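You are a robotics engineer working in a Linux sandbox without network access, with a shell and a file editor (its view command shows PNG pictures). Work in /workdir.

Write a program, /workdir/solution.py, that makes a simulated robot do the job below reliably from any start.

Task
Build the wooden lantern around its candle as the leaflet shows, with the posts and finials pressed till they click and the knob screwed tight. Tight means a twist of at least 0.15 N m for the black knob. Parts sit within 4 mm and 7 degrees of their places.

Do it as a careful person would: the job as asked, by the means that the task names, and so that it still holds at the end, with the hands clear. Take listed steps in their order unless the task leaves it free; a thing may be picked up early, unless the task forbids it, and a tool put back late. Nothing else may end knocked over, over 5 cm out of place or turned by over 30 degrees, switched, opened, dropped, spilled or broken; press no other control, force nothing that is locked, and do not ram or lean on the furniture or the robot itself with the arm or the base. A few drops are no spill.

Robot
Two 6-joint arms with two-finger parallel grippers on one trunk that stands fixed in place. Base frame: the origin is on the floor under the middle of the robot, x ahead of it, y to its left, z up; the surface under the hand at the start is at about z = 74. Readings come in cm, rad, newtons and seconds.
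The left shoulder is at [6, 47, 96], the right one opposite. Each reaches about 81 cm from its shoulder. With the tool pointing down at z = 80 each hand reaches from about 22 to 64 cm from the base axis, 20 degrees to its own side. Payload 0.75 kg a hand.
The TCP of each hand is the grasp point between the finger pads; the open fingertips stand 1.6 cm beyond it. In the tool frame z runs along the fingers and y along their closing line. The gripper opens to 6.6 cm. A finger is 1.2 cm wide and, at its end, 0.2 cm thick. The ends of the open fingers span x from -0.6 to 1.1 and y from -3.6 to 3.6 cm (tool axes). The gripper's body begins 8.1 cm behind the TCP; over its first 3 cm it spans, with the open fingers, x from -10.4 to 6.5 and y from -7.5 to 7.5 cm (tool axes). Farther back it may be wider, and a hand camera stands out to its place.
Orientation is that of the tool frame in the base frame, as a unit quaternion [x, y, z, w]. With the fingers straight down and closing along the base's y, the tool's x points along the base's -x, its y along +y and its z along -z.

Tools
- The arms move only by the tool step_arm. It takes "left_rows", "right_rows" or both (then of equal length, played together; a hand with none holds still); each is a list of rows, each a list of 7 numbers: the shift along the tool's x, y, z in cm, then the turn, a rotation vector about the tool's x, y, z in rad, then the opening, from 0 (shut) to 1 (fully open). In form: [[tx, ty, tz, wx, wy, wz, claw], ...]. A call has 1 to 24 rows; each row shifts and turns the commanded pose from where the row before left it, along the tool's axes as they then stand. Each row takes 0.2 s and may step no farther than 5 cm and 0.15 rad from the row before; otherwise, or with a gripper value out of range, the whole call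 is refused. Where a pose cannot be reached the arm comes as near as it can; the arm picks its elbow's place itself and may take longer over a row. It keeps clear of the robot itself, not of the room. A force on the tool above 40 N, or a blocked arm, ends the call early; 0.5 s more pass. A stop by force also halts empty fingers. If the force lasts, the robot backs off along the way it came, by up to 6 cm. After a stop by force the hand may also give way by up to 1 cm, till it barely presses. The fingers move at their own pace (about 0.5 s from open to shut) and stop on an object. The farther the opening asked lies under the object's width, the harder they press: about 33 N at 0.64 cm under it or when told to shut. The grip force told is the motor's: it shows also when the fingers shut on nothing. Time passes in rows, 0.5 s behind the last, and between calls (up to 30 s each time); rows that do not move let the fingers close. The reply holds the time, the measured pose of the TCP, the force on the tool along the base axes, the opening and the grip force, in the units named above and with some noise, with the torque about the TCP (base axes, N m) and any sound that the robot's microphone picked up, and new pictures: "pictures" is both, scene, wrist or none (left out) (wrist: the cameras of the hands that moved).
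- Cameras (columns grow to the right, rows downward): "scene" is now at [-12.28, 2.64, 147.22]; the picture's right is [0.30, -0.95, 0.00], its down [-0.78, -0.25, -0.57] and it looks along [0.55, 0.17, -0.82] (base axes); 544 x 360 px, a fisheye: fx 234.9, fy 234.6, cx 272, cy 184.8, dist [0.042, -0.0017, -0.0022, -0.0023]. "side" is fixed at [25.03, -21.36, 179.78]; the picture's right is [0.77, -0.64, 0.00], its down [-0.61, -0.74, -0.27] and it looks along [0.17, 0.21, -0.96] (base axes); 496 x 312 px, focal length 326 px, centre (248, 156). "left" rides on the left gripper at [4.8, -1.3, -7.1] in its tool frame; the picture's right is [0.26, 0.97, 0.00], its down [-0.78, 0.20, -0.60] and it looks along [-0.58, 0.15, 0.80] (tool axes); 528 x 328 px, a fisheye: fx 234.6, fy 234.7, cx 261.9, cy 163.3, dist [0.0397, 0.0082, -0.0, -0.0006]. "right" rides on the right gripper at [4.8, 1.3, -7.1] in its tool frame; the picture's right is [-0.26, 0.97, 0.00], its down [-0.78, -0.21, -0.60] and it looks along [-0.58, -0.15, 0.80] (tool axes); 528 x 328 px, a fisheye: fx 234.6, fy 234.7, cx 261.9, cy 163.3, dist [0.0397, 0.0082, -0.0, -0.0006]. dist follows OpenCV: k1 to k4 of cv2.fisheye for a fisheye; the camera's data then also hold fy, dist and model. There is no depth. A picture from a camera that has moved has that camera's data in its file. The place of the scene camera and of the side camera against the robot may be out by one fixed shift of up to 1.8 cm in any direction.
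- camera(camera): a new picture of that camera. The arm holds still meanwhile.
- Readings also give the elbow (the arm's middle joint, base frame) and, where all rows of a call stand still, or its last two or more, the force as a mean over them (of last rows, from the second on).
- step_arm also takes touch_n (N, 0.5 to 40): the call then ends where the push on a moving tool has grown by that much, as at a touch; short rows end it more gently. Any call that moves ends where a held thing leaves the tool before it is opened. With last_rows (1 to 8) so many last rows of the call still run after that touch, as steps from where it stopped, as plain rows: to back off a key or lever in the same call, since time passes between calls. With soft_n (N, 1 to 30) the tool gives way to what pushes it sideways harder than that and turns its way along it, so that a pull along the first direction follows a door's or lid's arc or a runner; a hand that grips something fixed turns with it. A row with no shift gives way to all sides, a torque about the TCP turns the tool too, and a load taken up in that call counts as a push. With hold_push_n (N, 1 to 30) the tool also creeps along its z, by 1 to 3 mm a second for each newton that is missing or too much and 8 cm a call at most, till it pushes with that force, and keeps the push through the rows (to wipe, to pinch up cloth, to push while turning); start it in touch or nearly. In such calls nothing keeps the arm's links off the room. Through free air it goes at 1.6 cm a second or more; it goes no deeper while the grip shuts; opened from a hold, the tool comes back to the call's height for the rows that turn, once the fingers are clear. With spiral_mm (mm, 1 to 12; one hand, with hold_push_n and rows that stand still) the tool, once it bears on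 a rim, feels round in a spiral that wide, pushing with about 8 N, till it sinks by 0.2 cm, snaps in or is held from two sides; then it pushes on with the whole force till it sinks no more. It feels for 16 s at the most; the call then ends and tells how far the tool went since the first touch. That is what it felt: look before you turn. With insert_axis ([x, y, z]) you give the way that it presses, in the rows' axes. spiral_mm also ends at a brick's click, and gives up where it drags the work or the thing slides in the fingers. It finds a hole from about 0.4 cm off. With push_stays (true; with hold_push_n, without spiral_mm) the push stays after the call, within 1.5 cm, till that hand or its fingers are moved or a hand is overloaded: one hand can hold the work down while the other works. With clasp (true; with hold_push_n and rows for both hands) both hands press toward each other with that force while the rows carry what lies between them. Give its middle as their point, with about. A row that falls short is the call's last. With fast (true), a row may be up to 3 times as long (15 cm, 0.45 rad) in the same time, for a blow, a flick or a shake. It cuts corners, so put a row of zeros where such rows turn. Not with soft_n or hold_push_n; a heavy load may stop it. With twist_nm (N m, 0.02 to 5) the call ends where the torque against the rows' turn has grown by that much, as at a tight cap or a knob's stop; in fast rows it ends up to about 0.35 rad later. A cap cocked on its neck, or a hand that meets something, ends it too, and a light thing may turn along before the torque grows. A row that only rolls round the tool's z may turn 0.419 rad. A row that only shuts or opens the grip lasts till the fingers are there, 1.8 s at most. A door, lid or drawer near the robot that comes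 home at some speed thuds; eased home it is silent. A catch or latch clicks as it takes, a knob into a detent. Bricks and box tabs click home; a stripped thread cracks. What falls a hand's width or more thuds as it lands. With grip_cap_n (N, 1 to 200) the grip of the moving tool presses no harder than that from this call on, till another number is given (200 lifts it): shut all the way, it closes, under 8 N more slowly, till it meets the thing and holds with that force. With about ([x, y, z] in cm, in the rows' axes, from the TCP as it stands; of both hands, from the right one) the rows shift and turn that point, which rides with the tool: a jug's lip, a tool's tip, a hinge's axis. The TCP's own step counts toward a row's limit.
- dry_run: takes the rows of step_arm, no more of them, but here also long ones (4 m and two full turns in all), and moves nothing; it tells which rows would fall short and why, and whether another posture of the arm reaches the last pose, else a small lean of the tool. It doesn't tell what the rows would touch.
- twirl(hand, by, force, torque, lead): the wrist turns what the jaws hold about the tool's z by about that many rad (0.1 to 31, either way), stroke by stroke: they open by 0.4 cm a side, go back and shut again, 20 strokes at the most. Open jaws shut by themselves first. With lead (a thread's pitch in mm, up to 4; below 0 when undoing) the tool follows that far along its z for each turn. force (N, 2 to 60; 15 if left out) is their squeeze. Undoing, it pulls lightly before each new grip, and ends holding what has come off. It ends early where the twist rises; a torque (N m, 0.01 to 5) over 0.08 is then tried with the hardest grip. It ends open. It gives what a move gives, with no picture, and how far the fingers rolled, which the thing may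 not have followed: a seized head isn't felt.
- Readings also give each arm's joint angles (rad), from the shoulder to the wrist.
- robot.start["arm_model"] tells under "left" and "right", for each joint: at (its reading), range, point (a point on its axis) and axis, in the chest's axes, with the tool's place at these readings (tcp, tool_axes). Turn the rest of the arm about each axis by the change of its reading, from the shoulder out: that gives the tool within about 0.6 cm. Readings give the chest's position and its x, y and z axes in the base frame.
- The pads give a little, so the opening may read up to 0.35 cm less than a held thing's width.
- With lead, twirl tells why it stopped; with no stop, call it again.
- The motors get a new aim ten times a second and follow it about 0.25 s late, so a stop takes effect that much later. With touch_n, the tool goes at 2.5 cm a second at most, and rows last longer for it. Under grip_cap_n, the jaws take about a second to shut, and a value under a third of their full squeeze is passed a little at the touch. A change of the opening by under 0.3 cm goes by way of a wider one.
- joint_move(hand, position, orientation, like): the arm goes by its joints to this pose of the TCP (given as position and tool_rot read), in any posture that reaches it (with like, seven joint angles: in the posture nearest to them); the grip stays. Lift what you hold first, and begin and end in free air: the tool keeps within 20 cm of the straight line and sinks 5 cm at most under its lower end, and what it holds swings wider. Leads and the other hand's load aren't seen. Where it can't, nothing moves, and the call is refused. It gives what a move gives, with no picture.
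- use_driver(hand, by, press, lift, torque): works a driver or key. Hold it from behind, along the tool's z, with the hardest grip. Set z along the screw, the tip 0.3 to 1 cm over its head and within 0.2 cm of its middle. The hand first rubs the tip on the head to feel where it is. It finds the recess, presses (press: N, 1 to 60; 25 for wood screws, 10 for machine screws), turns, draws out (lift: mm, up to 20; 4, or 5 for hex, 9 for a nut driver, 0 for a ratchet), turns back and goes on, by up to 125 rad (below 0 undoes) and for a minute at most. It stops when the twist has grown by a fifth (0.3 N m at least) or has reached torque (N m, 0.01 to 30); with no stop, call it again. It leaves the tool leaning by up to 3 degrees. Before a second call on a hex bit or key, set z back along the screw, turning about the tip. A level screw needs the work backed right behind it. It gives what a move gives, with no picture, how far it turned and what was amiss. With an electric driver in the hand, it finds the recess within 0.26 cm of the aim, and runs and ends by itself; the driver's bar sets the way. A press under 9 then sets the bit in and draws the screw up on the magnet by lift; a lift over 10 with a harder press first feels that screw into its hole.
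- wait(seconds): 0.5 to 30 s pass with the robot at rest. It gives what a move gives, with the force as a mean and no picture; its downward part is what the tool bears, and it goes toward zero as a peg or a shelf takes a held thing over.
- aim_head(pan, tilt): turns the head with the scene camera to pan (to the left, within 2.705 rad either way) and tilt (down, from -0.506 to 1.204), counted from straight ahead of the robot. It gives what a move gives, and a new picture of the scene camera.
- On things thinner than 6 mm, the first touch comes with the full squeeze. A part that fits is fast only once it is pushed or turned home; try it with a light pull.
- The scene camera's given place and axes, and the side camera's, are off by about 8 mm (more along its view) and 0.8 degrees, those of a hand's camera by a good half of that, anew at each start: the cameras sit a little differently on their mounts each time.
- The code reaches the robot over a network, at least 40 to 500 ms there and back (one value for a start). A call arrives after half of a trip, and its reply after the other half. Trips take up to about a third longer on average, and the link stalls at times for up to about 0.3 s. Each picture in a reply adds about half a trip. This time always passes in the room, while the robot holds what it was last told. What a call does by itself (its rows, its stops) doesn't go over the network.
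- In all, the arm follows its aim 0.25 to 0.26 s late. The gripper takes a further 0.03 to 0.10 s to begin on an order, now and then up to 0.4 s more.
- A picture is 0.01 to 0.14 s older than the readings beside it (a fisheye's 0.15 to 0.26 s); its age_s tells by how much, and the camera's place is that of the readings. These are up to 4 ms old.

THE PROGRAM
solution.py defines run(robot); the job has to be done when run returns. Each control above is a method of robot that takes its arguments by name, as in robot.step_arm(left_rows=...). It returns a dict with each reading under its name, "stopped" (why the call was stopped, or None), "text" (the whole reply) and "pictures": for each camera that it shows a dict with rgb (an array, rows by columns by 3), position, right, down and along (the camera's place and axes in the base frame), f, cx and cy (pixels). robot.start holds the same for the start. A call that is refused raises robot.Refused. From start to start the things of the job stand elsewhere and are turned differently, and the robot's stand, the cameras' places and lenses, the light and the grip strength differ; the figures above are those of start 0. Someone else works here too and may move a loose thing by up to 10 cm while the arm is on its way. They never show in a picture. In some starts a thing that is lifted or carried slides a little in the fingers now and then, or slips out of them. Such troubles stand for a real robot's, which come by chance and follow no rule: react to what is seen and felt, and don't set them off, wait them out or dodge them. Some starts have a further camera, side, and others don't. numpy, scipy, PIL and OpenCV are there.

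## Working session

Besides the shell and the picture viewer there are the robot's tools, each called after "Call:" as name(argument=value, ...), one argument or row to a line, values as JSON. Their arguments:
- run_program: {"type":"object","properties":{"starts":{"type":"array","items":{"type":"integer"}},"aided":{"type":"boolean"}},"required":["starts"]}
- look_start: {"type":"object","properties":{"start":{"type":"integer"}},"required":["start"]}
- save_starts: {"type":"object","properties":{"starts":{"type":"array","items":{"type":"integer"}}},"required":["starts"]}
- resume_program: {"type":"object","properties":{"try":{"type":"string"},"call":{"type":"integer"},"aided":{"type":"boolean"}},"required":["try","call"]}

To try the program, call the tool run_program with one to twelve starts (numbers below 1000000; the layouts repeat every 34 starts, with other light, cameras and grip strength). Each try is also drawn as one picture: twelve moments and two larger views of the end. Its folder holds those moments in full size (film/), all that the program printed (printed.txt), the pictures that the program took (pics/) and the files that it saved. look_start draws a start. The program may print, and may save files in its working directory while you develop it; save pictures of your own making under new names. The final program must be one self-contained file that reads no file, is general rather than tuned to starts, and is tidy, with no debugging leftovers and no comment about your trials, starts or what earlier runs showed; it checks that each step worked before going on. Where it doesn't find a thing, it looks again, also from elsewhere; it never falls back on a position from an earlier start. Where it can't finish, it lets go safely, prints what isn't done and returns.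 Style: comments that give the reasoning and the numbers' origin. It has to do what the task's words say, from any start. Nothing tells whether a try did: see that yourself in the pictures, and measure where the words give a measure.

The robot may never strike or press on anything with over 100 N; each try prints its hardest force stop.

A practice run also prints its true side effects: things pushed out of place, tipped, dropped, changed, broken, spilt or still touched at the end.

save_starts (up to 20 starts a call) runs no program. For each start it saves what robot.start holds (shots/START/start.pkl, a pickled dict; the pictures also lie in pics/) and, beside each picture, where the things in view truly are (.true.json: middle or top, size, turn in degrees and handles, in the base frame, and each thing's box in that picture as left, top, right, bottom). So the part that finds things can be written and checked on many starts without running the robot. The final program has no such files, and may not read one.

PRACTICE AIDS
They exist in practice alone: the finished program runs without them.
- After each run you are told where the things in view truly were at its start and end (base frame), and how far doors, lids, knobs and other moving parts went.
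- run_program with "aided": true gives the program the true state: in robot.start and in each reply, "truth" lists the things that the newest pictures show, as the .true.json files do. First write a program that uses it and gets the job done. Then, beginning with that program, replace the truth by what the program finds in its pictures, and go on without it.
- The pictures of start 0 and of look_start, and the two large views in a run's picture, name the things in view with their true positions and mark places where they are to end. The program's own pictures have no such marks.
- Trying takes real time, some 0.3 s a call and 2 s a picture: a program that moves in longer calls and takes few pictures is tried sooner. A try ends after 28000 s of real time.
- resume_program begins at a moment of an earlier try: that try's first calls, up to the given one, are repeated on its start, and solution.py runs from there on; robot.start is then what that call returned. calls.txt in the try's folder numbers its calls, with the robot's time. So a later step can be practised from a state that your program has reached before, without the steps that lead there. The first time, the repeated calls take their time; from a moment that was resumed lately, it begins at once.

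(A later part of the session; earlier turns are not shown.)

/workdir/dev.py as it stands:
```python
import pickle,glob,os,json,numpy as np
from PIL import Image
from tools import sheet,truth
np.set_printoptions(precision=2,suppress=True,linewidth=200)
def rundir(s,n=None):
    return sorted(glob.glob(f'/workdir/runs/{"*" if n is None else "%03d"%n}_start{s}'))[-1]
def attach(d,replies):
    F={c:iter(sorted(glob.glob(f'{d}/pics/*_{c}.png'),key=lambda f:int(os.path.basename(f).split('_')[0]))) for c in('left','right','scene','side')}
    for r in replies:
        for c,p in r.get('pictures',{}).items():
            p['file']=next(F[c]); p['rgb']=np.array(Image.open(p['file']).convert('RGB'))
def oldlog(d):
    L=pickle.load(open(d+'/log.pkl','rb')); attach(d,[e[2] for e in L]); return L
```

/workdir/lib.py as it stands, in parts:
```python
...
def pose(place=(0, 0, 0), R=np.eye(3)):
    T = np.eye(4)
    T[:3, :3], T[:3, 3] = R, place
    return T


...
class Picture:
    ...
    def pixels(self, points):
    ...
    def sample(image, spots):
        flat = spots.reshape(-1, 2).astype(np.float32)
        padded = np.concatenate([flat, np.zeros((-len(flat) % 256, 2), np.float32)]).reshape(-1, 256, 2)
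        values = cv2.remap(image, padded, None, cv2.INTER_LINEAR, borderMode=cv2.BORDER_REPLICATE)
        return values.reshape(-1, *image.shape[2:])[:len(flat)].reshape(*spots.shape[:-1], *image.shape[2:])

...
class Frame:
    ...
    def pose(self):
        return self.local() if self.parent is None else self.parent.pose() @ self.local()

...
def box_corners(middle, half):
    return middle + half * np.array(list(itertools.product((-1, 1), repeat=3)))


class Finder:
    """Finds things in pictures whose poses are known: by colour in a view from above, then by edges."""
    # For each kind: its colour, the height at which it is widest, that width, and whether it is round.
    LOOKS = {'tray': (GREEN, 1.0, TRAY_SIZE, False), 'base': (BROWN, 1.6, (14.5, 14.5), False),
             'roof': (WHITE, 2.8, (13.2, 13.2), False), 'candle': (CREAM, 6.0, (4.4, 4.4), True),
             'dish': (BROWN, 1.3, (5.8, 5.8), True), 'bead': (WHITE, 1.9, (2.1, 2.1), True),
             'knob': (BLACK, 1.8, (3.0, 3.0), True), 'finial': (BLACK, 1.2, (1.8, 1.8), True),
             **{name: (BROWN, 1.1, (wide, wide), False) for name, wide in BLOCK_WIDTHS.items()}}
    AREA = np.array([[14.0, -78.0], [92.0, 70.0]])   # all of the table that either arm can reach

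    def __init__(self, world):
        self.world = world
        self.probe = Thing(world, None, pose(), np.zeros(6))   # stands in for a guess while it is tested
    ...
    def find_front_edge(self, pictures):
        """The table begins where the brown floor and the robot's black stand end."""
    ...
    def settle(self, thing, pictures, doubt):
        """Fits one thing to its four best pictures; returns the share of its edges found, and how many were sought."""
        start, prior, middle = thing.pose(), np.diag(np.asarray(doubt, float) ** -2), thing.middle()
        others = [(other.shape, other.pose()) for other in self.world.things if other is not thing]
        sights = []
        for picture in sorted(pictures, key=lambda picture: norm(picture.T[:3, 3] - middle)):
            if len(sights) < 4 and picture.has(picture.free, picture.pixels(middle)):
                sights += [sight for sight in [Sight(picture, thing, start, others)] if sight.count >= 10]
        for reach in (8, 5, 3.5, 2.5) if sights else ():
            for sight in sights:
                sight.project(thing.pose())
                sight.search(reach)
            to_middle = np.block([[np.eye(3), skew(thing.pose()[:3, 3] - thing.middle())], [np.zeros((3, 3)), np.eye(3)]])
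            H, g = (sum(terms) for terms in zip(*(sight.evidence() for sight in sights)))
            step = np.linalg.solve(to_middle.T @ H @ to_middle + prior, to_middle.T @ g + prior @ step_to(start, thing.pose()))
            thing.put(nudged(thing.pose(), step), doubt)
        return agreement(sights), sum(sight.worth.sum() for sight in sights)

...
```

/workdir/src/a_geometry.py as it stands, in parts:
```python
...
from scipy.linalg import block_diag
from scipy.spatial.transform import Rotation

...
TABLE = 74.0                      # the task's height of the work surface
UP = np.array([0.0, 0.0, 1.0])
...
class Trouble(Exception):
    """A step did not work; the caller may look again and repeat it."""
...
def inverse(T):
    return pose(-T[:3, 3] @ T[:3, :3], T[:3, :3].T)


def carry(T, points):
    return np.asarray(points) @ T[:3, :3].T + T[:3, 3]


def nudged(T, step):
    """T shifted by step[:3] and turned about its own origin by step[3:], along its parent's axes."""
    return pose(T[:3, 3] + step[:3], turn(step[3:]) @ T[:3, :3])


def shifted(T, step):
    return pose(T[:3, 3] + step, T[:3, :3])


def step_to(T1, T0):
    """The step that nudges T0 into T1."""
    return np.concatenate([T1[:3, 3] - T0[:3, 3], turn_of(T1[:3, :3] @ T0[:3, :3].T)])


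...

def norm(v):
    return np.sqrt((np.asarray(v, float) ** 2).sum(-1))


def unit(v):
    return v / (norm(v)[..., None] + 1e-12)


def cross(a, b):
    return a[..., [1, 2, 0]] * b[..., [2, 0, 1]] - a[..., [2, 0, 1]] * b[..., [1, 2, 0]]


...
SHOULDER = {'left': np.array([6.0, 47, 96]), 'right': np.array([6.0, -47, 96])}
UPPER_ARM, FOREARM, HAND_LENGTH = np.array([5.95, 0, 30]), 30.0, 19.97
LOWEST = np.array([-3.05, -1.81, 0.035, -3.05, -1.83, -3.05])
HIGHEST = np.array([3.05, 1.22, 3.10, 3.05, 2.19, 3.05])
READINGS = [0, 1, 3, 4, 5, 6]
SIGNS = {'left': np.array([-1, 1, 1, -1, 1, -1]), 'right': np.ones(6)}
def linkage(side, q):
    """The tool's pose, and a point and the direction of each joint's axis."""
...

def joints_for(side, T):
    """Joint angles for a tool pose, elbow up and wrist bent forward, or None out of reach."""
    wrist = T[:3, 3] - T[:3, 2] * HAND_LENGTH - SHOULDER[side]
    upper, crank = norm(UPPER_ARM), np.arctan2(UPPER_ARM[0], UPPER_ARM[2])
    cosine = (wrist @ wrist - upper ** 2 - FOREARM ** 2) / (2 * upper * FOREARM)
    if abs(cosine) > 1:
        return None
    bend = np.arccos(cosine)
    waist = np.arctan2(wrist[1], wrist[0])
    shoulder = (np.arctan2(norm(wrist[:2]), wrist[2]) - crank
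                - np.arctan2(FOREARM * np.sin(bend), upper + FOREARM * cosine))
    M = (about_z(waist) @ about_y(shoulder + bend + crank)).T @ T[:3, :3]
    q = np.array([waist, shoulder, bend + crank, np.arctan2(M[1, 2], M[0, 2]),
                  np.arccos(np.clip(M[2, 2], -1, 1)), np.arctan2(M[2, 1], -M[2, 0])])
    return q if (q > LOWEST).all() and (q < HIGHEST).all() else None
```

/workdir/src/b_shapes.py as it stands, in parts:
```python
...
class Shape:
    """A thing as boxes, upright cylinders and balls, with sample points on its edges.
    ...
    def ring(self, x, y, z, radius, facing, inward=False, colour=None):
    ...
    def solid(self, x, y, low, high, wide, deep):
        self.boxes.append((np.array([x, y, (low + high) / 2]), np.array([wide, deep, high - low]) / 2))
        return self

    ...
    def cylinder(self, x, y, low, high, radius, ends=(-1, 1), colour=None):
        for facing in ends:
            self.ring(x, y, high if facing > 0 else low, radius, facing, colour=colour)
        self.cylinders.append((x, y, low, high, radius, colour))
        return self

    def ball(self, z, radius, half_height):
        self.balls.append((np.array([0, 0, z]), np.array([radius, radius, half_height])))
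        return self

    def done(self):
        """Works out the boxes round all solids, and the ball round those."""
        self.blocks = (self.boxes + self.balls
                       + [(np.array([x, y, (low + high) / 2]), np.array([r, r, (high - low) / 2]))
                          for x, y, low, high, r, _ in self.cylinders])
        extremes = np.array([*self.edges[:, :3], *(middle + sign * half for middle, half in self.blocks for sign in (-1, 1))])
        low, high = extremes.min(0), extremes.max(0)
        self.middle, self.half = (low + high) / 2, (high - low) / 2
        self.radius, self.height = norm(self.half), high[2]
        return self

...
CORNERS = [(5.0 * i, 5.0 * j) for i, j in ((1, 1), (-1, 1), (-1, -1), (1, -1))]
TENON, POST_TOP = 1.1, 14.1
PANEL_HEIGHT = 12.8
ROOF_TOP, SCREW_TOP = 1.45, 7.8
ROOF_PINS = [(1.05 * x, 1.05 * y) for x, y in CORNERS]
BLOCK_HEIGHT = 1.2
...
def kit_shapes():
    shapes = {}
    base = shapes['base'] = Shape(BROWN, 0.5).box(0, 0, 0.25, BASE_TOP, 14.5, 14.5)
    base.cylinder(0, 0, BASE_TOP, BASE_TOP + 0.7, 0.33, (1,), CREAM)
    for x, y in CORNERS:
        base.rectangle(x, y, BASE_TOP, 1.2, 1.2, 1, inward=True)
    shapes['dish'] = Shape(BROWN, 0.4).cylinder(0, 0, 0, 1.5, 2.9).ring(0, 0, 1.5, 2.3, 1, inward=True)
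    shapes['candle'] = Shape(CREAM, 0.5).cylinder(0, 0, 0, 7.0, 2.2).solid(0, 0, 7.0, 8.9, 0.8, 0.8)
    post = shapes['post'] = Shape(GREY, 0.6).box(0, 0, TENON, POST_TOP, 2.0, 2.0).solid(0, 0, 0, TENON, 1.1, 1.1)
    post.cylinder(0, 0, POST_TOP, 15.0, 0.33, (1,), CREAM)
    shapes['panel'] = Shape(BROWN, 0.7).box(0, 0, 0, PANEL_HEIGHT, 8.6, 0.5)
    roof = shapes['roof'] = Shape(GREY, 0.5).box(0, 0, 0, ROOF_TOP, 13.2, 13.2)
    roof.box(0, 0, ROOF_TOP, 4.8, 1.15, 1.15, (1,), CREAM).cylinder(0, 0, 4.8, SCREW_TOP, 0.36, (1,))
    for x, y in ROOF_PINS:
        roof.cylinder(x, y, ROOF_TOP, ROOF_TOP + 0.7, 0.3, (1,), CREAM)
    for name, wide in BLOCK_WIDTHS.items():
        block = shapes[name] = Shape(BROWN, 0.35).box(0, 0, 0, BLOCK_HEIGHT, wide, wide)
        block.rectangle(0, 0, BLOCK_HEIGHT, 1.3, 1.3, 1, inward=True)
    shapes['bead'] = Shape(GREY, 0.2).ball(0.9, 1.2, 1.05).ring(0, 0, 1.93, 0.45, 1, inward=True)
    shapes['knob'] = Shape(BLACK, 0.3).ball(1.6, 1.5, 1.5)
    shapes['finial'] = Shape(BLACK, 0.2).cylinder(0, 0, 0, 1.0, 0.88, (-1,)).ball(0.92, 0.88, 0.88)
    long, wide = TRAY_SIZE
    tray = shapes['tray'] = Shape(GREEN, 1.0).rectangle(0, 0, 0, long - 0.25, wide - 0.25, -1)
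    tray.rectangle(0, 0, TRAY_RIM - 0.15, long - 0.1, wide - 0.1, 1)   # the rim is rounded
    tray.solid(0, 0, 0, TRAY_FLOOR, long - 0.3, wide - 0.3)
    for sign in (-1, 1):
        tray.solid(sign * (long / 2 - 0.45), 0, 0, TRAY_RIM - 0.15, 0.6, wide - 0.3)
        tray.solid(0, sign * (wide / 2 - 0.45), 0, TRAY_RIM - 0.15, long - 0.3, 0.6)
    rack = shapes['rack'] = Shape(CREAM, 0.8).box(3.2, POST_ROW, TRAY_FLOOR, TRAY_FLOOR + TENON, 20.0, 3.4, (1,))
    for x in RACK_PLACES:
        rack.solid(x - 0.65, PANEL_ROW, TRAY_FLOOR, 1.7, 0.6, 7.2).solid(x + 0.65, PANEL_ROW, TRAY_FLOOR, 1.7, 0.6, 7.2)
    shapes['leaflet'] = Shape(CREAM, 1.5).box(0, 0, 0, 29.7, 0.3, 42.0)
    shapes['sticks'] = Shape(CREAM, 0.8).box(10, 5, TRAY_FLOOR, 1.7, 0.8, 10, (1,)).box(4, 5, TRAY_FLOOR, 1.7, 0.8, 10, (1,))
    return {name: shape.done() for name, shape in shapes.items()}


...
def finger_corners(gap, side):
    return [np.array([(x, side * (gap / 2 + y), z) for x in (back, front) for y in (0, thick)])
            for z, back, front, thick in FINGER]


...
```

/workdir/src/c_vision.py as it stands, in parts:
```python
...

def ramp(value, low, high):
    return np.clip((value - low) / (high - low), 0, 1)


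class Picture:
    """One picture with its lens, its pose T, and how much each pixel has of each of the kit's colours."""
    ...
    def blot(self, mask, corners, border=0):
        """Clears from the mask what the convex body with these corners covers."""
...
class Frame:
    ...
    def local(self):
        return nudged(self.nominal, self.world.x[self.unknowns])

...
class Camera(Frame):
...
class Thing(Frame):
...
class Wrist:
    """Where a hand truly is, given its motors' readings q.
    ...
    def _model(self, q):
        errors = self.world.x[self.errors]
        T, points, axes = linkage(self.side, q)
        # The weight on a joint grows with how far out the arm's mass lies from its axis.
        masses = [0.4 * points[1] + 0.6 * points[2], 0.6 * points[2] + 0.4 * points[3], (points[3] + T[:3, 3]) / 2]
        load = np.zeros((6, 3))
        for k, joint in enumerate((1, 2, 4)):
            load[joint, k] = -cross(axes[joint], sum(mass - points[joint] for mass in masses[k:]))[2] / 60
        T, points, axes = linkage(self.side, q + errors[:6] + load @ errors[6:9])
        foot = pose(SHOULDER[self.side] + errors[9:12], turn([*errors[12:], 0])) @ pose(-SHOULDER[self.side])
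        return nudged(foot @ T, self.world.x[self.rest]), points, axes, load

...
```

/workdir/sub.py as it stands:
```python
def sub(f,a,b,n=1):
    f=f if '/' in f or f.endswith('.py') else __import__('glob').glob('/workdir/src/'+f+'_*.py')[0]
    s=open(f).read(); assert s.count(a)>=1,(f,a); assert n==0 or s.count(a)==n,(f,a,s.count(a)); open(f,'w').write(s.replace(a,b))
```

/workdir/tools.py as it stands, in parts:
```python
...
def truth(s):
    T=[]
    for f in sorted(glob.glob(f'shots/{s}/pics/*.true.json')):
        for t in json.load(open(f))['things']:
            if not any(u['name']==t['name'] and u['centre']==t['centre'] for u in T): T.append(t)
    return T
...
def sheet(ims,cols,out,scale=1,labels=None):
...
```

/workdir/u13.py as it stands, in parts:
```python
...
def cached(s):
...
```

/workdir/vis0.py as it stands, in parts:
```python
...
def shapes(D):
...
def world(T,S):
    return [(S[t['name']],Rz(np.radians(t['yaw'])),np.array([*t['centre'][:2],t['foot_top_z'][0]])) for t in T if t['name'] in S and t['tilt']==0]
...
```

View /workdir/v/a.png

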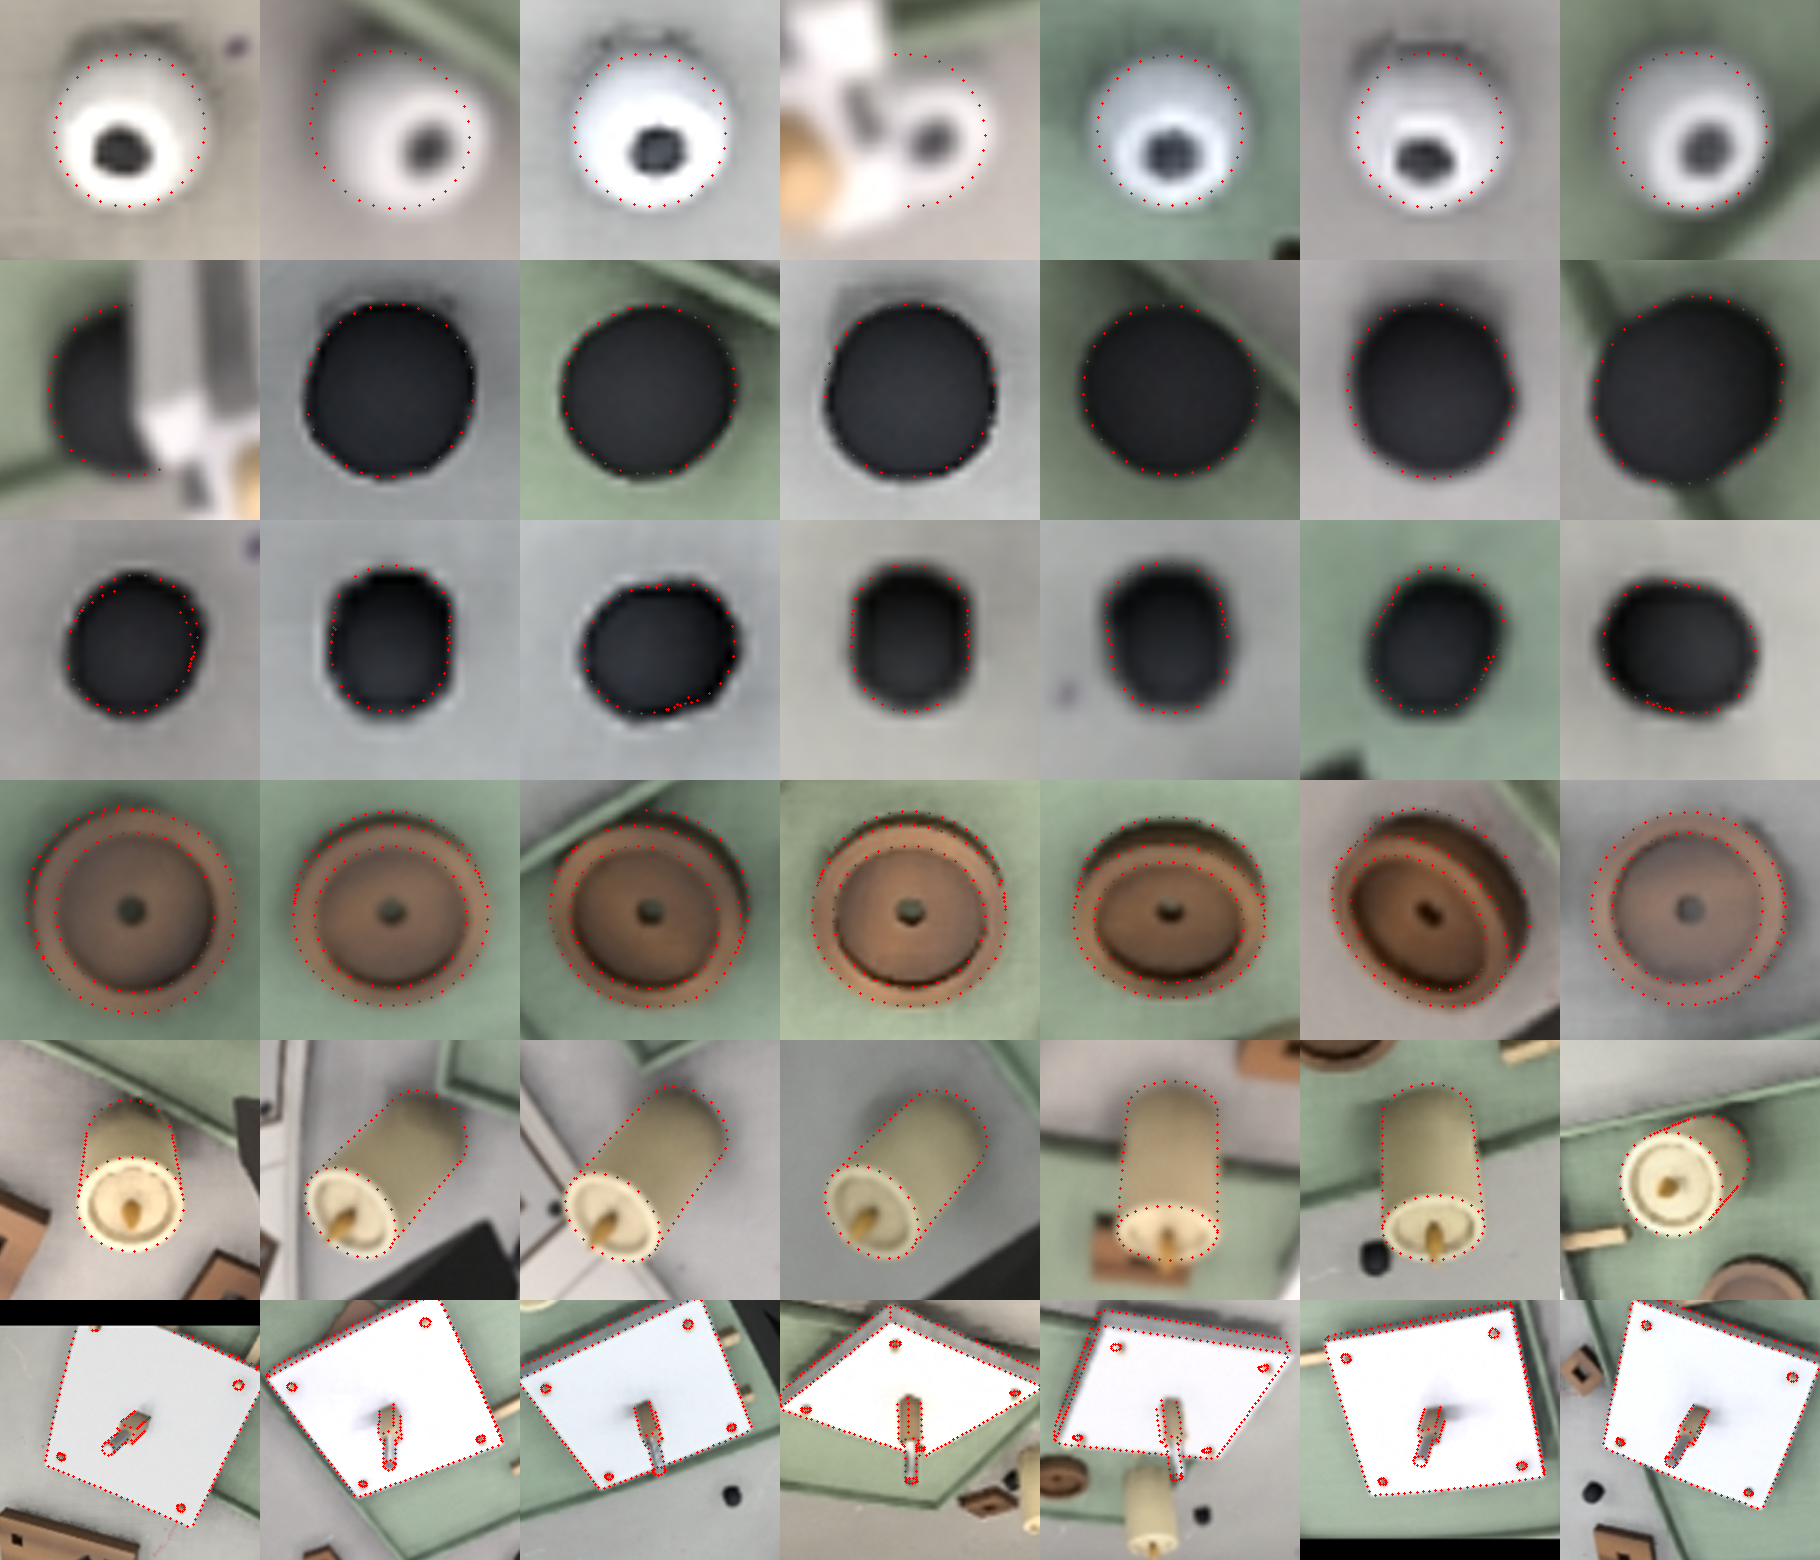

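```bash
cd /workdir; export OMP_NUM_THREADS=1 OPENBLAS_NUM_THREADS=1; python - <<'E'
from sub import sub
sub('b',"ball(0.9, 1.2, 1.05).ring(0, 0, 1.93, 0.45, 1, inward=True)","ball(0.9, 1.17, 0.98).ring(0, 0, 1.82, 0.42, 1, inward=True)")
sub('b',"ball(1.6, 1.5, 1.5)","ball(1.55, 1.48, 1.6)")
sub('b',"cylinder(0, 0, 0, 1.0, 0.88, (-1,)).ball(0.92, 0.88, 0.88)","cylinder(0, 0, 0, 0.95, 0.83, (-1,)).ball(0.95, 0.83, 0.85)")
sub('b',"cylinder(0, 0, 0, 7.0, 2.2)","cylinder(0, 0, 0, 7.0, 2.19)")
sub('b',"ROOF_TOP, SCREW_TOP = 1.45, 7.8","ROOF_TOP, SCREW_TOP = 1.42, 7.7")
sub('b',"(1.05 * x, 1.05 * y)","(1.045 * x, 1.045 * y)")
sub('b',"13.2, 13.2)\n","13.25, 13.25)\n")
sub('b',"TENON, POST_TOP = 1.1, 14.1","TENON, POST_TOP = 1.1, 14.12")
sub('d',"for reach in (8, 5, 3.5, 2.5) if sights else ():","for reach in (16, 12, 8, 5, 3.5, 2.5)[2 * (thing.shape.height < 5):] if sights else ():")
sub('d',"'candle': (CREAM, 6.0,","'candle': (CREAM, 5.0,")
sub('b',"""        extremes = np.array(""","""        self.rounding = [0.0] * len(self.boxes) + [half[0] for _, half in self.blocks[len(self.boxes):]]
        extremes = np.array(""")
E
(python u13.py 34 35 36 37 38 39 > v/o1 & python u13.py 40 41 42 43 44 45 >v/o2; wait; cat v/o1 v/o2) 2>&1 | grep -v '^.. \[' | cut -c1-230 | grep -v leaflet; python - <<'E'
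from dev import *
for t in truth(0)+truth(3): print(t['name'],t['size'],end='; ')
E
```

```text
    dis 0.14 | can 0.17 | roo 0.20 | lar 0.12 | med 0.12 | sma 0.05 | bea 0.45 | fin 0.94 | fin 0.90 | fin 0.86 | kno 0.76 | fin 0.72
    dis 0.47 | can 0.27 | roo 0.59 | lar 0.51 | med 0.32 | sma 0.31 | bea 0.46 | kno 0.99 | fin 0.88 | fin 0.84 | fin 0.63 | fin 0.58
    dis 0.07 | can 0.21 | roo 0.09 | lar 0.08 | med 0.07 | sma 0.22 | bea 0.35 | kno 0.96 | fin 0.90 | fin 0.87 | fin 0.84 | fin 0.69
    EXTRA medium block [ 40.51 -48.31  74.  ] [(0.84, 48)]
    dis 0.18 | can 0.07 | roo 0.15 | MISS medium block [ 37.2 -39.2] [] | sma 0.34 | bea 0.54 | kno 0.85 | fin 0.05 | MISS large block [ 40.  -47.5] [('dish', 0.29, 71), ('large block', 0.8, 49), ('medium block', 0.84, 48)] | fin 
    dis 0.13 | can 0.15 | roo 0.27 | lar 0.20 | med 0.33 | sma 0.11 | bea 0.46 | fin 0.84 | fin 0.80 | fin 0.72 | kno 0.73 | fin 0.64
    dis 0.16 | can 0.09 | roo 0.19 | lar 0.32 | med 0.10 | sma 0.21 | bea 0.25 | fin 1.00 | fin 0.97 | kno 0.90 | fin 0.86 | fin 0.77
    dis 0.14 | can 0.04 | roo 0.17 | lar 0.09 | med 0.09 | sma 0.12 | bea 0.23 | fin 0.97 | fin 0.82 | fin 0.72 | kno 0.73 | fin 0.72
    dis 0.19 | can 0.21 | roo 0.17 | lar 0.17 | med 0.23 | sma 0.13 | bea 0.40 | fin 0.97 | fin 0.86 | fin 0.83 | kno 0.71 | fin 0.58
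    dis 0.36 | can 0.24 | roo 0.32 | lar 0.36 | med 0.36 | sma 0.45 | bea 0.50 | fin 0.95 | fin 0.89 | kno 0.76 | fin 0.73 | fin 0.61
    dis 0.47 | can 0.09 | roo 0.62 | lar 0.18 | med 0.13 | sma 0.19 | bea 0.20 | fin 0.99 | kno 0.91 | fin 0.93 | fin 0.85 | fin 0.80
    dis 0.18 | can 0.19 | roo 0.24 | lar 0.23 | med 0.22 | sma 0.22 | bea 0.44 | fin 0.94 | fin 0.94 | fin 0.93 | fin 0.88 | kno 0.61
    dis 0.22 | can 0.17 | roo 0.42 | lar 0.06 | med 0.09 | sma 0.11 | bea 0.36 | fin 0.94 | fin 0.94 | kno 0.93 | fin 0.87 | fin 0.66
lantern base [14.5, 14.5, 2.7]; candle dish [5.8, 5.8, 1.5]; battery candle [4.4, 4.4, 8.9]; cross panel [8.6, 0.5, 12.8]; cross panel [8.6, 0.5, 12.8]; cross panel [8.6, 0.5, 12.8]; cross panel [8.6, 0.5, 12.8]; roof plate [13.2, 13.2, 7.8]; large roof block [5.8, 5.8, 1.2]; medium roof block [4.5, 4.5, 1.2]; small roof block [3.2, 3.2, 1.2]; white bead [2.5, 2.3, 1.8]; corner post [2.0, 2.0, 15.0]; corner post [2.0, 2.0, 15.0]; corner post [2.0, 2.0, 15.0]; corner post [2.0, 2.0, 15.0]; lantern base [14.5, 14.5, 2.7]; candle dish [5.8, 5.8, 1.5]; battery candle [4.4, 4.4, 8.9]; cross panel [8.6, 0.5, 12.8]; cross panel [8.6, 0.5, 12.8]; cross panel [8.6, 0.5, 12.8]; cross panel [8.6, 0.5, 12.8]; roof plate [13.2, 13.2, 7.8]; small roof block [3.2, 3.2, 1.2]; white bead [2.5, 2.3, 1.8]; corner post [2.0, 2.0, 15.0]; corner post [2.0, 2.0, 15.0]; corner post [2.0, 2.0, 15.0]; corner post [2.0, 2.0, 15.0]; black knob [3.0, 2.9, 3.1]; small finial [1.8, 1.7, 1.8]; 
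```

```bash
cd /workdir; export OMP_NUM_THREADS=1 OPENBLAS_NUM_THREADS=1; cat > u9.py <<'E'
from u13 import *
ims=[]
for s in (37,38,43,44):
    W,shots,hp,T,G=cached(s); F=Finder(W); F.find_front_edge(shots+[hp])
    g=np.mgrid[120:10:-.25,90:-110:-.25,74:75][...,0].transpose(1,2,0); uv=hp.pixels(g); im=hp.sample(hp.rgb,uv).copy()
    for y in range(-100,90,20): im[::3,int((90-y)*4)]=(255,0,0)
    for x in range(20,120,20): im[int((120-x)*4),::3]=(255,0,0)
    im[int((120-F.front[0])*4),::2]=(0,255,255)
    ims.append(im); print([t.pose()[:2,3] for t in W.of('tray')])
sheet(ims,2,'v/a.png',1)
E
python u9.py
```

```text
[array([48.01, 27.37]), array([ 47.33, -30.49])]
[array([53.08, 16.09]), array([ 52.33, -39.31])]
[array([56.18, 41.25]), array([ 55.78, -18.36])]
[array([49.94, 26.7 ]), array([ 48.41, -35.35])]
```

View /workdir/v/a.png

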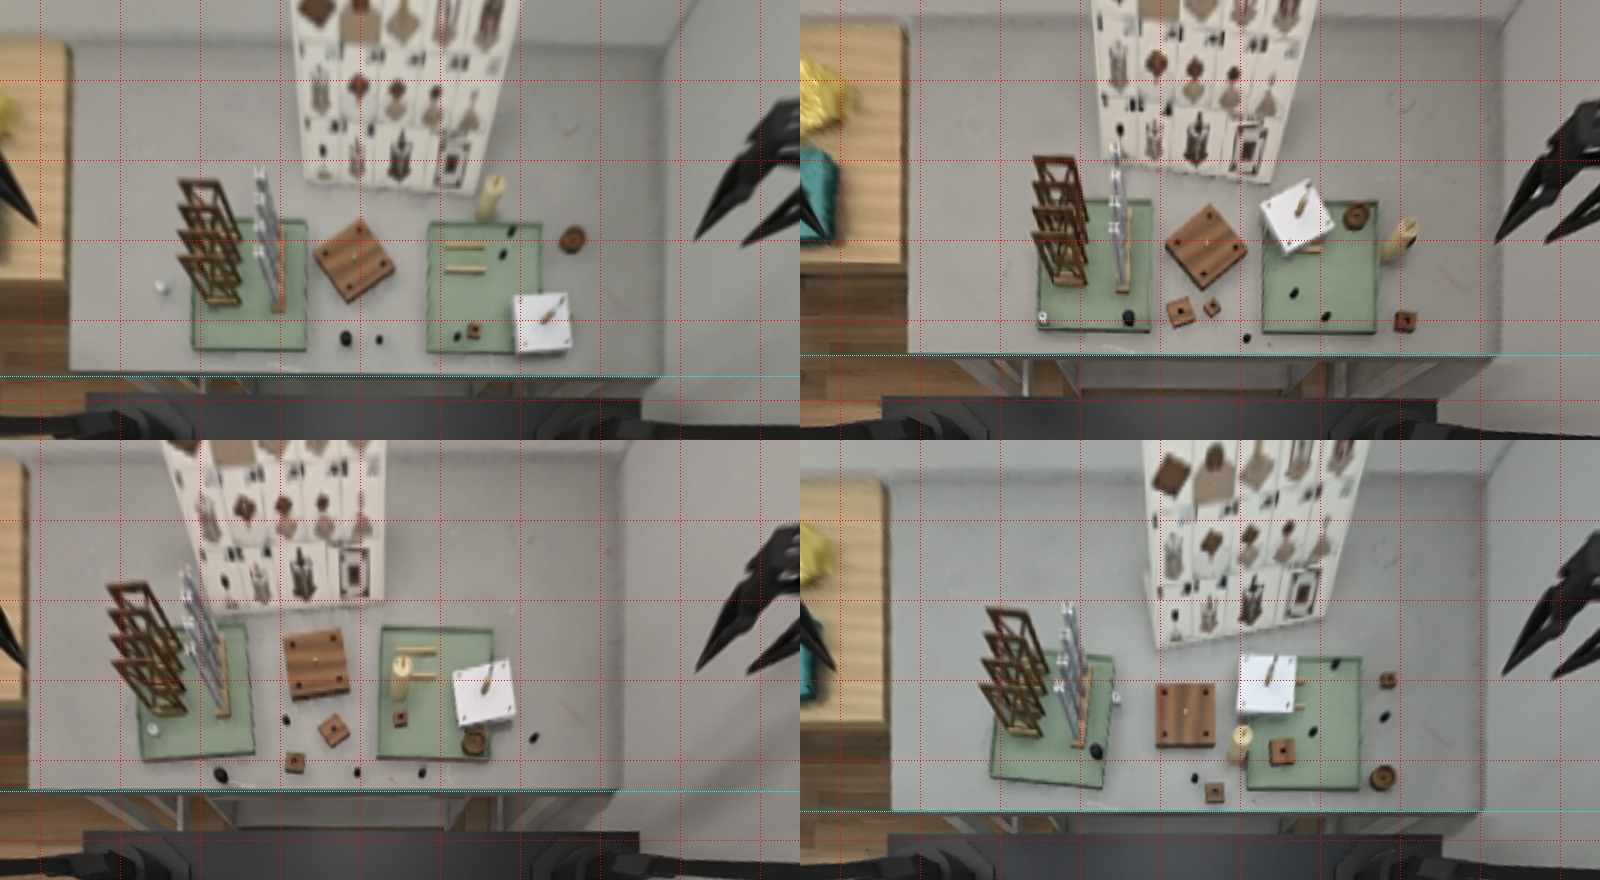

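```bash
cd /workdir; export OMP_NUM_THREADS=1 OPENBLAS_NUM_THREADS=1; python - <<'E'
from sub import sub
s=open('src/a_geometry.py').read()
a=s.index("def joints_for(")
s=s[:a]+'''def joints_for(side, T):
    """Joint angles for any number of tool poses, elbow up and wrist bent forward."""
    wrist = T[..., :3, 3] - T[..., :3, 2] * HAND_LENGTH - SHOULDER[side]
    upper = norm(UPPER_ARM)
    bend = np.arccos(np.clip((norm(wrist) ** 2 - upper ** 2 - FOREARM ** 2) / (2 * upper * FOREARM), -1, 1))
    waist = np.arctan2(wrist[..., 1], wrist[..., 0])
    pitch = (np.arctan2(norm(wrist[..., :2]), wrist[..., 2]) + bend
             - np.arctan2(FOREARM * np.sin(bend), upper + FOREARM * np.cos(bend)))
    c, s, cp, sp = (f(angle)[..., None] for angle in (waist, pitch) for f in (np.cos, np.sin))
    out, y, up = c * T[..., 0, :3] + s * T[..., 1, :3], c * T[..., 1, :3] - s * T[..., 0, :3], T[..., 2, :3]
    x, z = cp * out - sp * up, sp * out + cp * up   # the tool's axes along the forearm's
    return np.stack([waist, pitch - bend - CRANK, bend + CRANK, np.arctan2(y[..., 2], x[..., 2]),
                     np.arccos(np.clip(z[..., 2], -1, 1)), np.arctan2(z[..., 1], -z[..., 0])], -1)


def strain(q):
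    """What a posture costs: nothing when easy, without bound near a joint's stop or a straight elbow or wrist."""
    bend, twist, pitch, roll = q[..., 2] - CRANK, abs(q[..., 3]), q[..., 4], abs(q[..., 5])
    cost = (3 * ramp(-bend, -0.9, -0.4) ** 2 + 2 * ramp(-pitch, -0.7, -0.3) ** 2 + 0.3 * twist ** 2
            + ramp(roll, 2.6, 2.9))
    allowed = ((q > LOWEST + 0.12) & (q < HIGHEST - 0.12)).all(-1) & (bend > 0.4) & (pitch > 0.3) & (twist < 1.9)
    return np.where(allowed, cost, np.inf)


def loads(side, q):
    """The weight on each joint, from how far out the arm's mass lies from its axis; about 1 at full stretch."""
    T, points, axes = linkage(side, q)
    masses = [0.4 * points[1] + 0.6 * points[2], 0.6 * points[2] + 0.4 * points[3], (points[3] + T[:3, 3]) / 2]
    beyond = np.array([np.sum(masses[k:], 0) - (3 - k) * point for k, point in zip((0, 0, 1, 2, 2, 2), points)])
    return -cross(axes, beyond)[:, 2] / 60


'''
open('src/a_geometry.py','w').write(s.rstrip('\n')+'\n')
sub('a',"LOWEST =","CRANK = np.arctan2(UPPER_ARM[0], UPPER_ARM[2])\nLOWEST =")
sub('a',"def norm(v):","def ramp(value, low, high):\n    return np.clip((value - low) / (high - low), 0, 1)\n\n\ndef norm(v):")
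sub('a',"from scipy.spatial","from scipy.sparse.csgraph import dijkstra\nfrom scipy.spatial")
sub('c',"def ramp(value, low, high):\n    return np.clip((value - low) / (high - low), 0, 1)\n\n\n","")
s=open('src/c_vision.py').read()
a=s.index("        T, points, axes = linkage(self.side, q)\n        # The weight"); b=s.index("        T, points, axes = linkage(self.side, q + errors")
s=s[:a]+"        load = np.diag(loads(self.side, q))[:, [1, 2, 4]]\n"+s[b:]
open('src/c_vision.py','w').write(s)
sub('b',"    shapes['sticks'] =","    shapes['wall'] = Shape(GREY, 1.0).solid(0, -5, 0, 100, 200, 10)\n    shapes['sticks'] =")
sub('b',"    return {name: shape.done()",'''    # The gripper behind its fingers, within the span that the task gives: the rail, the bracket,
    # the camera and the wrist.
    shapes['gripper'] = (Shape(BLACK, 1.0).solid(0.25, 0, -11.1, -8.1, 7.5, 15.0).solid(-6.9, 0, -14.0, -8.1, 7.0, 6.0)
                         .solid(5.0, 0, -11.0, -6.2, 3.0, 5.0).solid(0, 0, -23.0, -11.1, 7.0, 7.0))
    shapes['fingers'] = Shape(BLACK, 1.0).solid(0.6, 0, -8.1, 1.6, 5.0, 13.0)
    shapes['forearm'] = Shape(BLACK, 1.0).solid(0, 0, -3.0, FOREARM, 7.0, 7.0)
    return {name: shape.done()''')
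E
cat > src/e_room.py <<'E'


# ---------------------------------------------------------------- keeping clear

def skin(shape, spacing):
    """Points all over a shape's surface."""
    found = []
    for (middle, half), rounded in zip(shape.blocks, shape.rounding):
        grid = np.stack(np.meshgrid(*(np.linspace(-1, 1, int(2 * h / spacing) + 2) for h in half)), -1).reshape(-1, 3)
        grid = grid[abs(grid).max(1) > 0.999]
        if rounded:
            grid[:, :2] *= (abs(grid[:, :2]).max(1) / (norm(grid[:, :2]) + 1e-9))[:, None]
        found.append(middle + grid * half)
    return np.vstack(found)


def bulk(gap, load=None):
    """The hand, with its load as a shape and a pose in the tool frame, as balls: rows of x, y, z and radius."""
    sections = np.array(FINGER)[::-1]
    points = []
    for z in (1.6, 1.1, 0.5, -0.3, -1.2, -2.3, -3.4, -4.7, -5.9, -7.0):
        back, front, thick = (np.interp(z, sections[:, 0], sections[:, k]) for k in (1, 2, 3))
        points += [(x, side * (gap / 2 + y), z, 0) for side in (-1, 1)
                   for x in (back, (back + front) / 2, front) for y in (0, thick / 2, thick)]
    balls = [points, np.pad(GRIPPER_SKIN, ((0, 0), (0, 1)), constant_values=0.6)]
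    if load is not None:
        shape, T = load
        balls.append(np.pad(carry(T, skin(shape, np.clip(shape.radius / 4, 0.6, 1.6))), ((0, 0), (0, 1))))
    return np.vstack(balls)


GRIPPER_SKIN = skin(SHAPES['gripper'], 2.4)


class Room:
    """The table and what stands on it, as boxes with rounded upright edges."""
    FAR = 5.0   # gaps wider than this are not told apart

    def __init__(self, placed):
        blocks = [(T[:3, :3], carry(T, middle), half, rounded) for shape, T in placed
                  for (middle, half), rounded in zip(shape.blocks, shape.rounding)]
        self.axes, self.middles, halves, self.rounding = map(np.array, zip(*blocks))
        self.cores = halves - np.outer(self.rounding, [1, 1, 0])
        self.extents = (abs(self.axes) @ halves[..., None])[..., 0] + self.FAR

    def gap(self, T, balls, upward=1.0):
        """The least gap round the balls at pose T. Gaps above a thing count upward times their size."""
        points, radii = carry(T, balls[:, :3]), balls[:, 3]
        near = ((self.middles + self.extents > points.min(0)) & (self.middles - self.extents < points.max(0))).all(1)
        out = abs((points - self.middles[near, None]) @ self.axes[near]) - self.cores[near, None]
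        x, y = out[..., 0], out[..., 1]
        side = np.hypot(np.maximum(x, 0), np.maximum(y, 0)) + np.minimum(np.maximum(x, y), 0) - self.rounding[near, None]
        gaps = np.maximum(side - radii, (out[..., 2] - radii) * upward)
        return min(gaps.min(initial=self.FAR), (points[:, 2] - radii - TABLE).min() * upward)


def apart(T0, T1):
    """How far the hand's outermost parts, some 25 cm round the TCP, move between two poses."""
    step = step_to(T1, T0)
    return np.hypot(norm(step[:3]), 25 * norm(step[3:]))


class Router:
    """Finds a way through the room for one hand, as straight runs of its joints."""

    def __init__(self, hand, room, balls):
        self.hand, self.room, self.balls = hand, room, balls

    def gap(self, q):
        T, points, _ = linkage(self.hand.side, q)
        forearm = np.c_[np.linspace(points[2], points[3], 8), np.full(8, 4.0)]
        return min(self.room.gap(self.hand.pose(q), self.balls), self.room.gap(pose(), forearm))

    def length(self, q0, q1):
        poses = [linkage(self.hand.side, q)[0] for q in np.linspace(q0, q1, 4)]
        return sum(apart(a, b) for a, b in zip(poses, poses[1:])) + 1e-3

    def run(self, q0, q1, least):
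        """Rows from q0 to q1, slow at both ends and near things, and their cost; None if the gap is too small."""
        length, done, cost, rows, gap = self.length(q0, q1), 0.0, 0.0, [], self.gap(q0)
        while done < length:
            step = min(np.clip(0.9 * gap, 0.7, 3.2), 0.6 + 0.7 * done, 0.25 + 0.5 * (length - done))
            done = min(done + step, length)
            rows.append(q0 + (q1 - q0) * done / length)
            gap = self.gap(rows[-1])
            if gap < least or not np.isfinite(strain(rows[-1] * [1, 1, 1, 1, 1, 0] + [0, 0, 0.05, 0, 0.05, 0])):
                return None, np.inf
            cost += step * (1 + 3 * max(3.0 - gap, 0) ** 2)   # soft joints sway by a centimetre or two
        return rows, cost

    def lifted(self, q, height):
        """The posture raised by this height, and drawn in where the arm is too short for that."""
        T = shifted(linkage(self.hand.side, q)[0], height * UP)
        wrist = T[:3, 3] - T[:3, 2] * HAND_LENGTH - SHOULDER[self.hand.side]
        too_far = norm(wrist[:2]) - np.sqrt(max(57.5 ** 2 - wrist[2] ** 2, 0))
        return joints_for(self.hand.side, shifted(T, -max(too_far, 0) * unit(wrist * [1, 1, 0])))

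    def way(self, q0, q1):
        least = min(0.8, self.gap(q0) - 0.25, self.gap(q1) - 0.25)
        stops = [q0, q1] + [self.lifted(q, height) for q in (q0, q1) for height in (3, 7, 12, 18, 25)]
        stops.append(self.lifted((q0 + q1) / 2, 20))
        chance, runs = np.random.default_rng(0), {}
        for _ in range(3):
            stops = stops[:2] + [q for q in stops[2:] if np.isfinite(strain(q)) and self.gap(q) > least]
            poses = [linkage(self.hand.side, q)[0] for q in stops]
            costs = np.array([[runs[a.tobytes(), b.tobytes()][1] if (a.tobytes(), b.tobytes()) in runs
                               else max(apart(Ta, Tb), 25 * abs(a - b)[5]) for b, Tb in zip(stops, poses)]
                              for a, Ta in zip(stops, poses)])
            while True:   # only the runs of the cheapest way are tried out, till one holds no surprise
                total, before = dijkstra(costs + 8, indices=0, return_predecessors=True)
                if not np.isfinite(total[1]):
                    break
                legs = [(before[1], 1)]
                while legs[0][0]:
                    legs.insert(0, (before[legs[0][0]], legs[0][0]))
                keys = [(stops[i].tobytes(), stops[j].tobytes()) for i, j in legs]
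                if all(key in runs for key in keys):
                    return [q for key in keys for q in runs[key][0]]
                for (i, j), key in zip(legs, keys):
                    if key not in runs:
                        runs[key] = self.run(stops[i], stops[j], least)
                        costs[i, j] = runs[key][1]
            stops += [self.lifted(q + chance.normal(0, [0.15, 0.15, 0.2, 0.2, 0.3, 0.6]), chance.uniform(0, 15))
                      for q in (q0, q1) for _ in range(10)]
        raise Trouble(f'the {self.hand.side} hand has no clear way')
E
cat > src/f_hand.py <<'E'


# ---------------------------------------------------------------- one arm

def camera_pose(data):
    U, _, V = np.linalg.svd(np.array([data['right'], data['down'], data['along']]).T)
    return pose(data['position'], U @ V)


class Hand:
    """Moves one arm, whose joints trail their commands by friction and sag.

    A joint only follows once its command leads it by a certain angle. That lead is added to each
    command, for the direction that the joint is to go in, and is learnt anew from each free move.
    """
    # The leads in rad, measured on these arms: the middle between both directions and half their
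    # difference, each as a constant and as a share of the joint's load.
    SAG = np.array([[0, -4, 1.5, 0, -5, 0], [0, -6, 0, 0, 0, 0]]) / 1000
    PLAY = np.array([[3, 8, 8, 4, 6, 4], [0, 3, 0, 0, 0, 0]]) / 1000
    TICK = 0.00153   # the step of the joint readings
    OPEN = 6.6

    def __init__(self, robot, world, side, hands):
        self.robot, self.side, self.hands = robot, side, hands
        start = robot.start
        self.wrist = Wrist(world, side, self.angles(start))
        tool = pose(start[f'{side}_position'], Rotation.from_quat(start[f'{side}_tool_rot']).as_matrix())
        mount = inverse(tool) @ camera_pose(start['pictures'][side])
        self.camera = Camera(world, mount, [0.35, 0.35, 0.5] + [0.006] * 3, self.wrist)   # the task's mounting error
        self.fingers = Thing(world, 'fingers', pose(), [0.08] * 3 + [0.002] * 3, self.wrist)
        self.command, self.claw, self.held = self.q, 1.0, None
        self.learnt, self.way = np.zeros((2, 6)), np.zeros(6)
        self.read(start)

    def angles(self, reply):
        return np.array(reply[f'{self.side}_joint angles'])[READINGS] * SIGNS[self.side]

    @property
    def q(self):
        return self.wrist.q

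    def read(self, reply):
        if (self.angles(reply) != self.q).any():
            self.wrist.read(self.angles(reply))
        self.gap = reply[f'{self.side}_finger_gap']

    def call(self, tool, **arguments):
        reply = getattr(self.robot, tool)(**arguments)
        for hand in self.hands.values():
            hand.read(reply)
        return reply

    def pose(self, q=None):
        """Where the fingers truly are, now or at the readings q."""
        return self.wrist.pose(q) @ self.fingers.local()

    def posture(self, T):
        """Roughly the readings at any number of poses; good enough to judge their strain."""
        errors = self.wrist.world.x[self.wrist.errors]
        return joints_for(self.side, pose(-errors[9:12]) @ T) - errors[:6]

    def joints(self, T, near=None):
        """The readings at which the fingers truly have the pose T, by Newton's method."""
        q = self.posture(T) if near is None else near
        for _ in range(6):
            miss = step_to(T, self.pose(q))
            if norm(miss * [1, 1, 1, 20, 20, 20]) < 0.005:
                break
            tool, points, axes = linkage(self.side, q)
            q = q + np.clip(np.linalg.solve(np.vstack([cross(axes, tool[:3, 3] - points).T, axes.T]), miss), -0.3, 0.3)
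        if norm(miss[:3]) > 0.1 or q[2] < CRANK + 0.2 or q[4] < 0.12 or (q < LOWEST).any() or (q > HIGHEST).any():
            raise Trouble(f'the {self.side} hand cannot reach there')
        return q

    def balls(self, gap=None):
        load = self.held and (self.held.shape, inverse(self.pose()) @ self.held.pose())
        return bulk(self.gap if gap is None else gap, load)

    def solids(self, q=None):
        """The hand and forearm as obstacles for the other hand."""
        _, points, axes = linkage(self.side, self.q if q is None else q)
        forearm = pose(points[2], np.c_[cross(axes[2], axes[3]), axes[2], axes[3]])
        return [(SHAPES['gripper'], self.pose(q)), (SHAPES['fingers'], self.pose(q)), (SHAPES['forearm'], forearm)]

    def lead(self, q, way):
        load = loads(self.side, q)
        return (self.SAG[0] + self.SAG[1] * load + way * (self.PLAY[0] + self.PLAY[1] * abs(load))
                + np.where(way > 0, self.learnt[1], self.learnt[0]))

    def rows(self, command):
        """The rows from the last command to this one, each within the tool's limits."""
        count = int(apart(linkage(self.side, self.command)[0], linkage(self.side, command)[0]) / 3.6) + 1
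        poses = [linkage(self.side, q)[0] for q in np.linspace(self.command, command, count + 1)]
        self.command = command
        return [[*step_to(inverse(a) @ b, pose()).tolist(), self.claw] for a, b in zip(poses, poses[1:])]

    def play(self, rows, pictures='none', **options):
        for k in range(0, len(rows), 24):
            reply = self.call('step_arm', **{f'{self.side}_rows': rows[k:k + 24]}, **options,
                              pictures=pictures if k + 24 >= len(rows) else 'none')
            if reply['stopped']:
                self.recover()
                raise Trouble(f'the {self.side} arm was stopped: {reply["stopped"]}')
        return reply

    def follow(self, path, free=True, rest=1):
        """Takes the joints through the readings of the path."""
        rows, before, moved = [], self.q, np.zeros(6, bool)
        at = self.q
        for q in path:
            going = abs(q - at) > 0.5 * self.TICK
            self.way, at, moved = np.where(going, np.sign(q - at), self.way), np.where(going, q, at), moved | going
            rows += self.rows(np.where(going, q + self.lead(q, self.way), self.command))
        reply = self.play(rows + self.rows(self.command) * rest)
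        if free:
            stuck = moved & (self.q == before)
            self.learnt[(self.way > 0).astype(int), np.arange(6)] += moved * np.clip(
                0.8 * (at - self.q) + stuck * self.way * 0.5 * self.TICK, -0.008, 0.008)
        return reply

    def line(self, T, step):
        """Readings along the straight line to T, slowing down towards its end."""
        start, path, done = self.pose(), [self.q], 0.0
        length = apart(start, T) + 1e-6
        while done < length:
            done = min(done + min(step, 0.12 + 0.5 * (length - done)), length)
            path.append(self.joints(nudged(start, step_to(T, start) * done / length), path[-1]))
        return path[1:]

    def move(self, T, step=1.0, within=0.3, tries=3):
        """Goes straight to T through free air, and makes good what is missing."""
        for _ in range(tries):
            self.follow(self.line(T, step))
            if apart(self.pose(), T) < within:
                return

    def open(self, gap):
        self.claw = float(np.clip(gap / self.OPEN, 0, 1))
        self.play(self.rows(self.command) * 2)

    def reckon(self):
        """Gives the arm a command that is known here: rows only tell it steps from its last one."""
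        self.command = self.q + self.lead(self.q, np.zeros(6))
        T = linkage(self.side, self.command)[0]
        self.call('joint_move', hand=self.side, position=T[:3, 3].tolist(),
                  orientation=Rotation.from_matrix(T[:3, :3]).as_quat().tolist(),
                  like=np.insert(self.command * SIGNS[self.side], 2, 0).tolist())

    def recover(self):
        self.reckon()

    def hide(self, picture):
        """Leaves this hand and its forearm out of the picture."""
        own = picture.camera is self.camera
        for side in (-1, 1):
            corners = [carry(self.pose(), section) for section in finger_corners(self.gap, side)]
            for near, far in zip(corners, corners[1:]):
                picture.blot(picture.free, np.vstack([near, far]), 3 if own else 1)
        for shape, T in [] if own else self.solids()[::2]:
            for block in shape.blocks:
                corners = carry(T, box_corners(*block))
                if (carry(inverse(picture.T), corners)[:, 2] > 1).all():
                    picture.blot(picture.free, corners, 2)
E
python - <<'E'
import pickle,numpy as np
L=pickle.load(open('/workdir/runs/009_start34/log.pkl','rb'))
for i in (11,12,13,14): print(L[i][1]['left_rows'][-1][-1],L[i][2]['left_finger_gap'])
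import glob
for f in glob.glob('/workdir/runs/00[3-8]*/log.pkl'):
    for e in pickle.load(open(f,'rb')):
        if e[2].get('stopped') or e[0] not in('step_arm','start','aim_head'): print(f[14:26],e[0],e[2].get('stopped'),[l for l in e[2]['text'].split('\n') if not l.startswith(('time','left_','right_','chest','head pan'))][:3],list(e[2])[:3])
E
```

```text
1.0 6.6
0.5 3.29
0.15 0.98
1.0 6.59
006_start13/ step_arm stopped in row 3 (right hand): the force on the tool changed by as much as was asked; the commanded pose now lies on the row's line, as far along as the tool got ["right joints allow a turn about the tool's z of: [2.967, -2.967]", "stopped in row 3 (right hand): the force on the tool changed by as much as was asked; the commanded pose now lies on the row's line, as far along as the tool got"] ['stopped', 'text', 'time']
006_start13/ step_arm stopped in row 10 (right hand): it sank and bears again, or is held from two sides; the commanded pose is now the measured one ["right joints allow a turn about the tool's z of: [2.618, -3.316]", 'the right tool went since the first touch: [0.32, -0.12, -0.63]', 'stopped in row 10 (right hand): it sank and bears again, or is held from two sides; the commanded pose is now the measured one'] ['stopped', 'text', 'time']
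006_start13/ joint_move None [] ['stopped', 'text', 'time']
```

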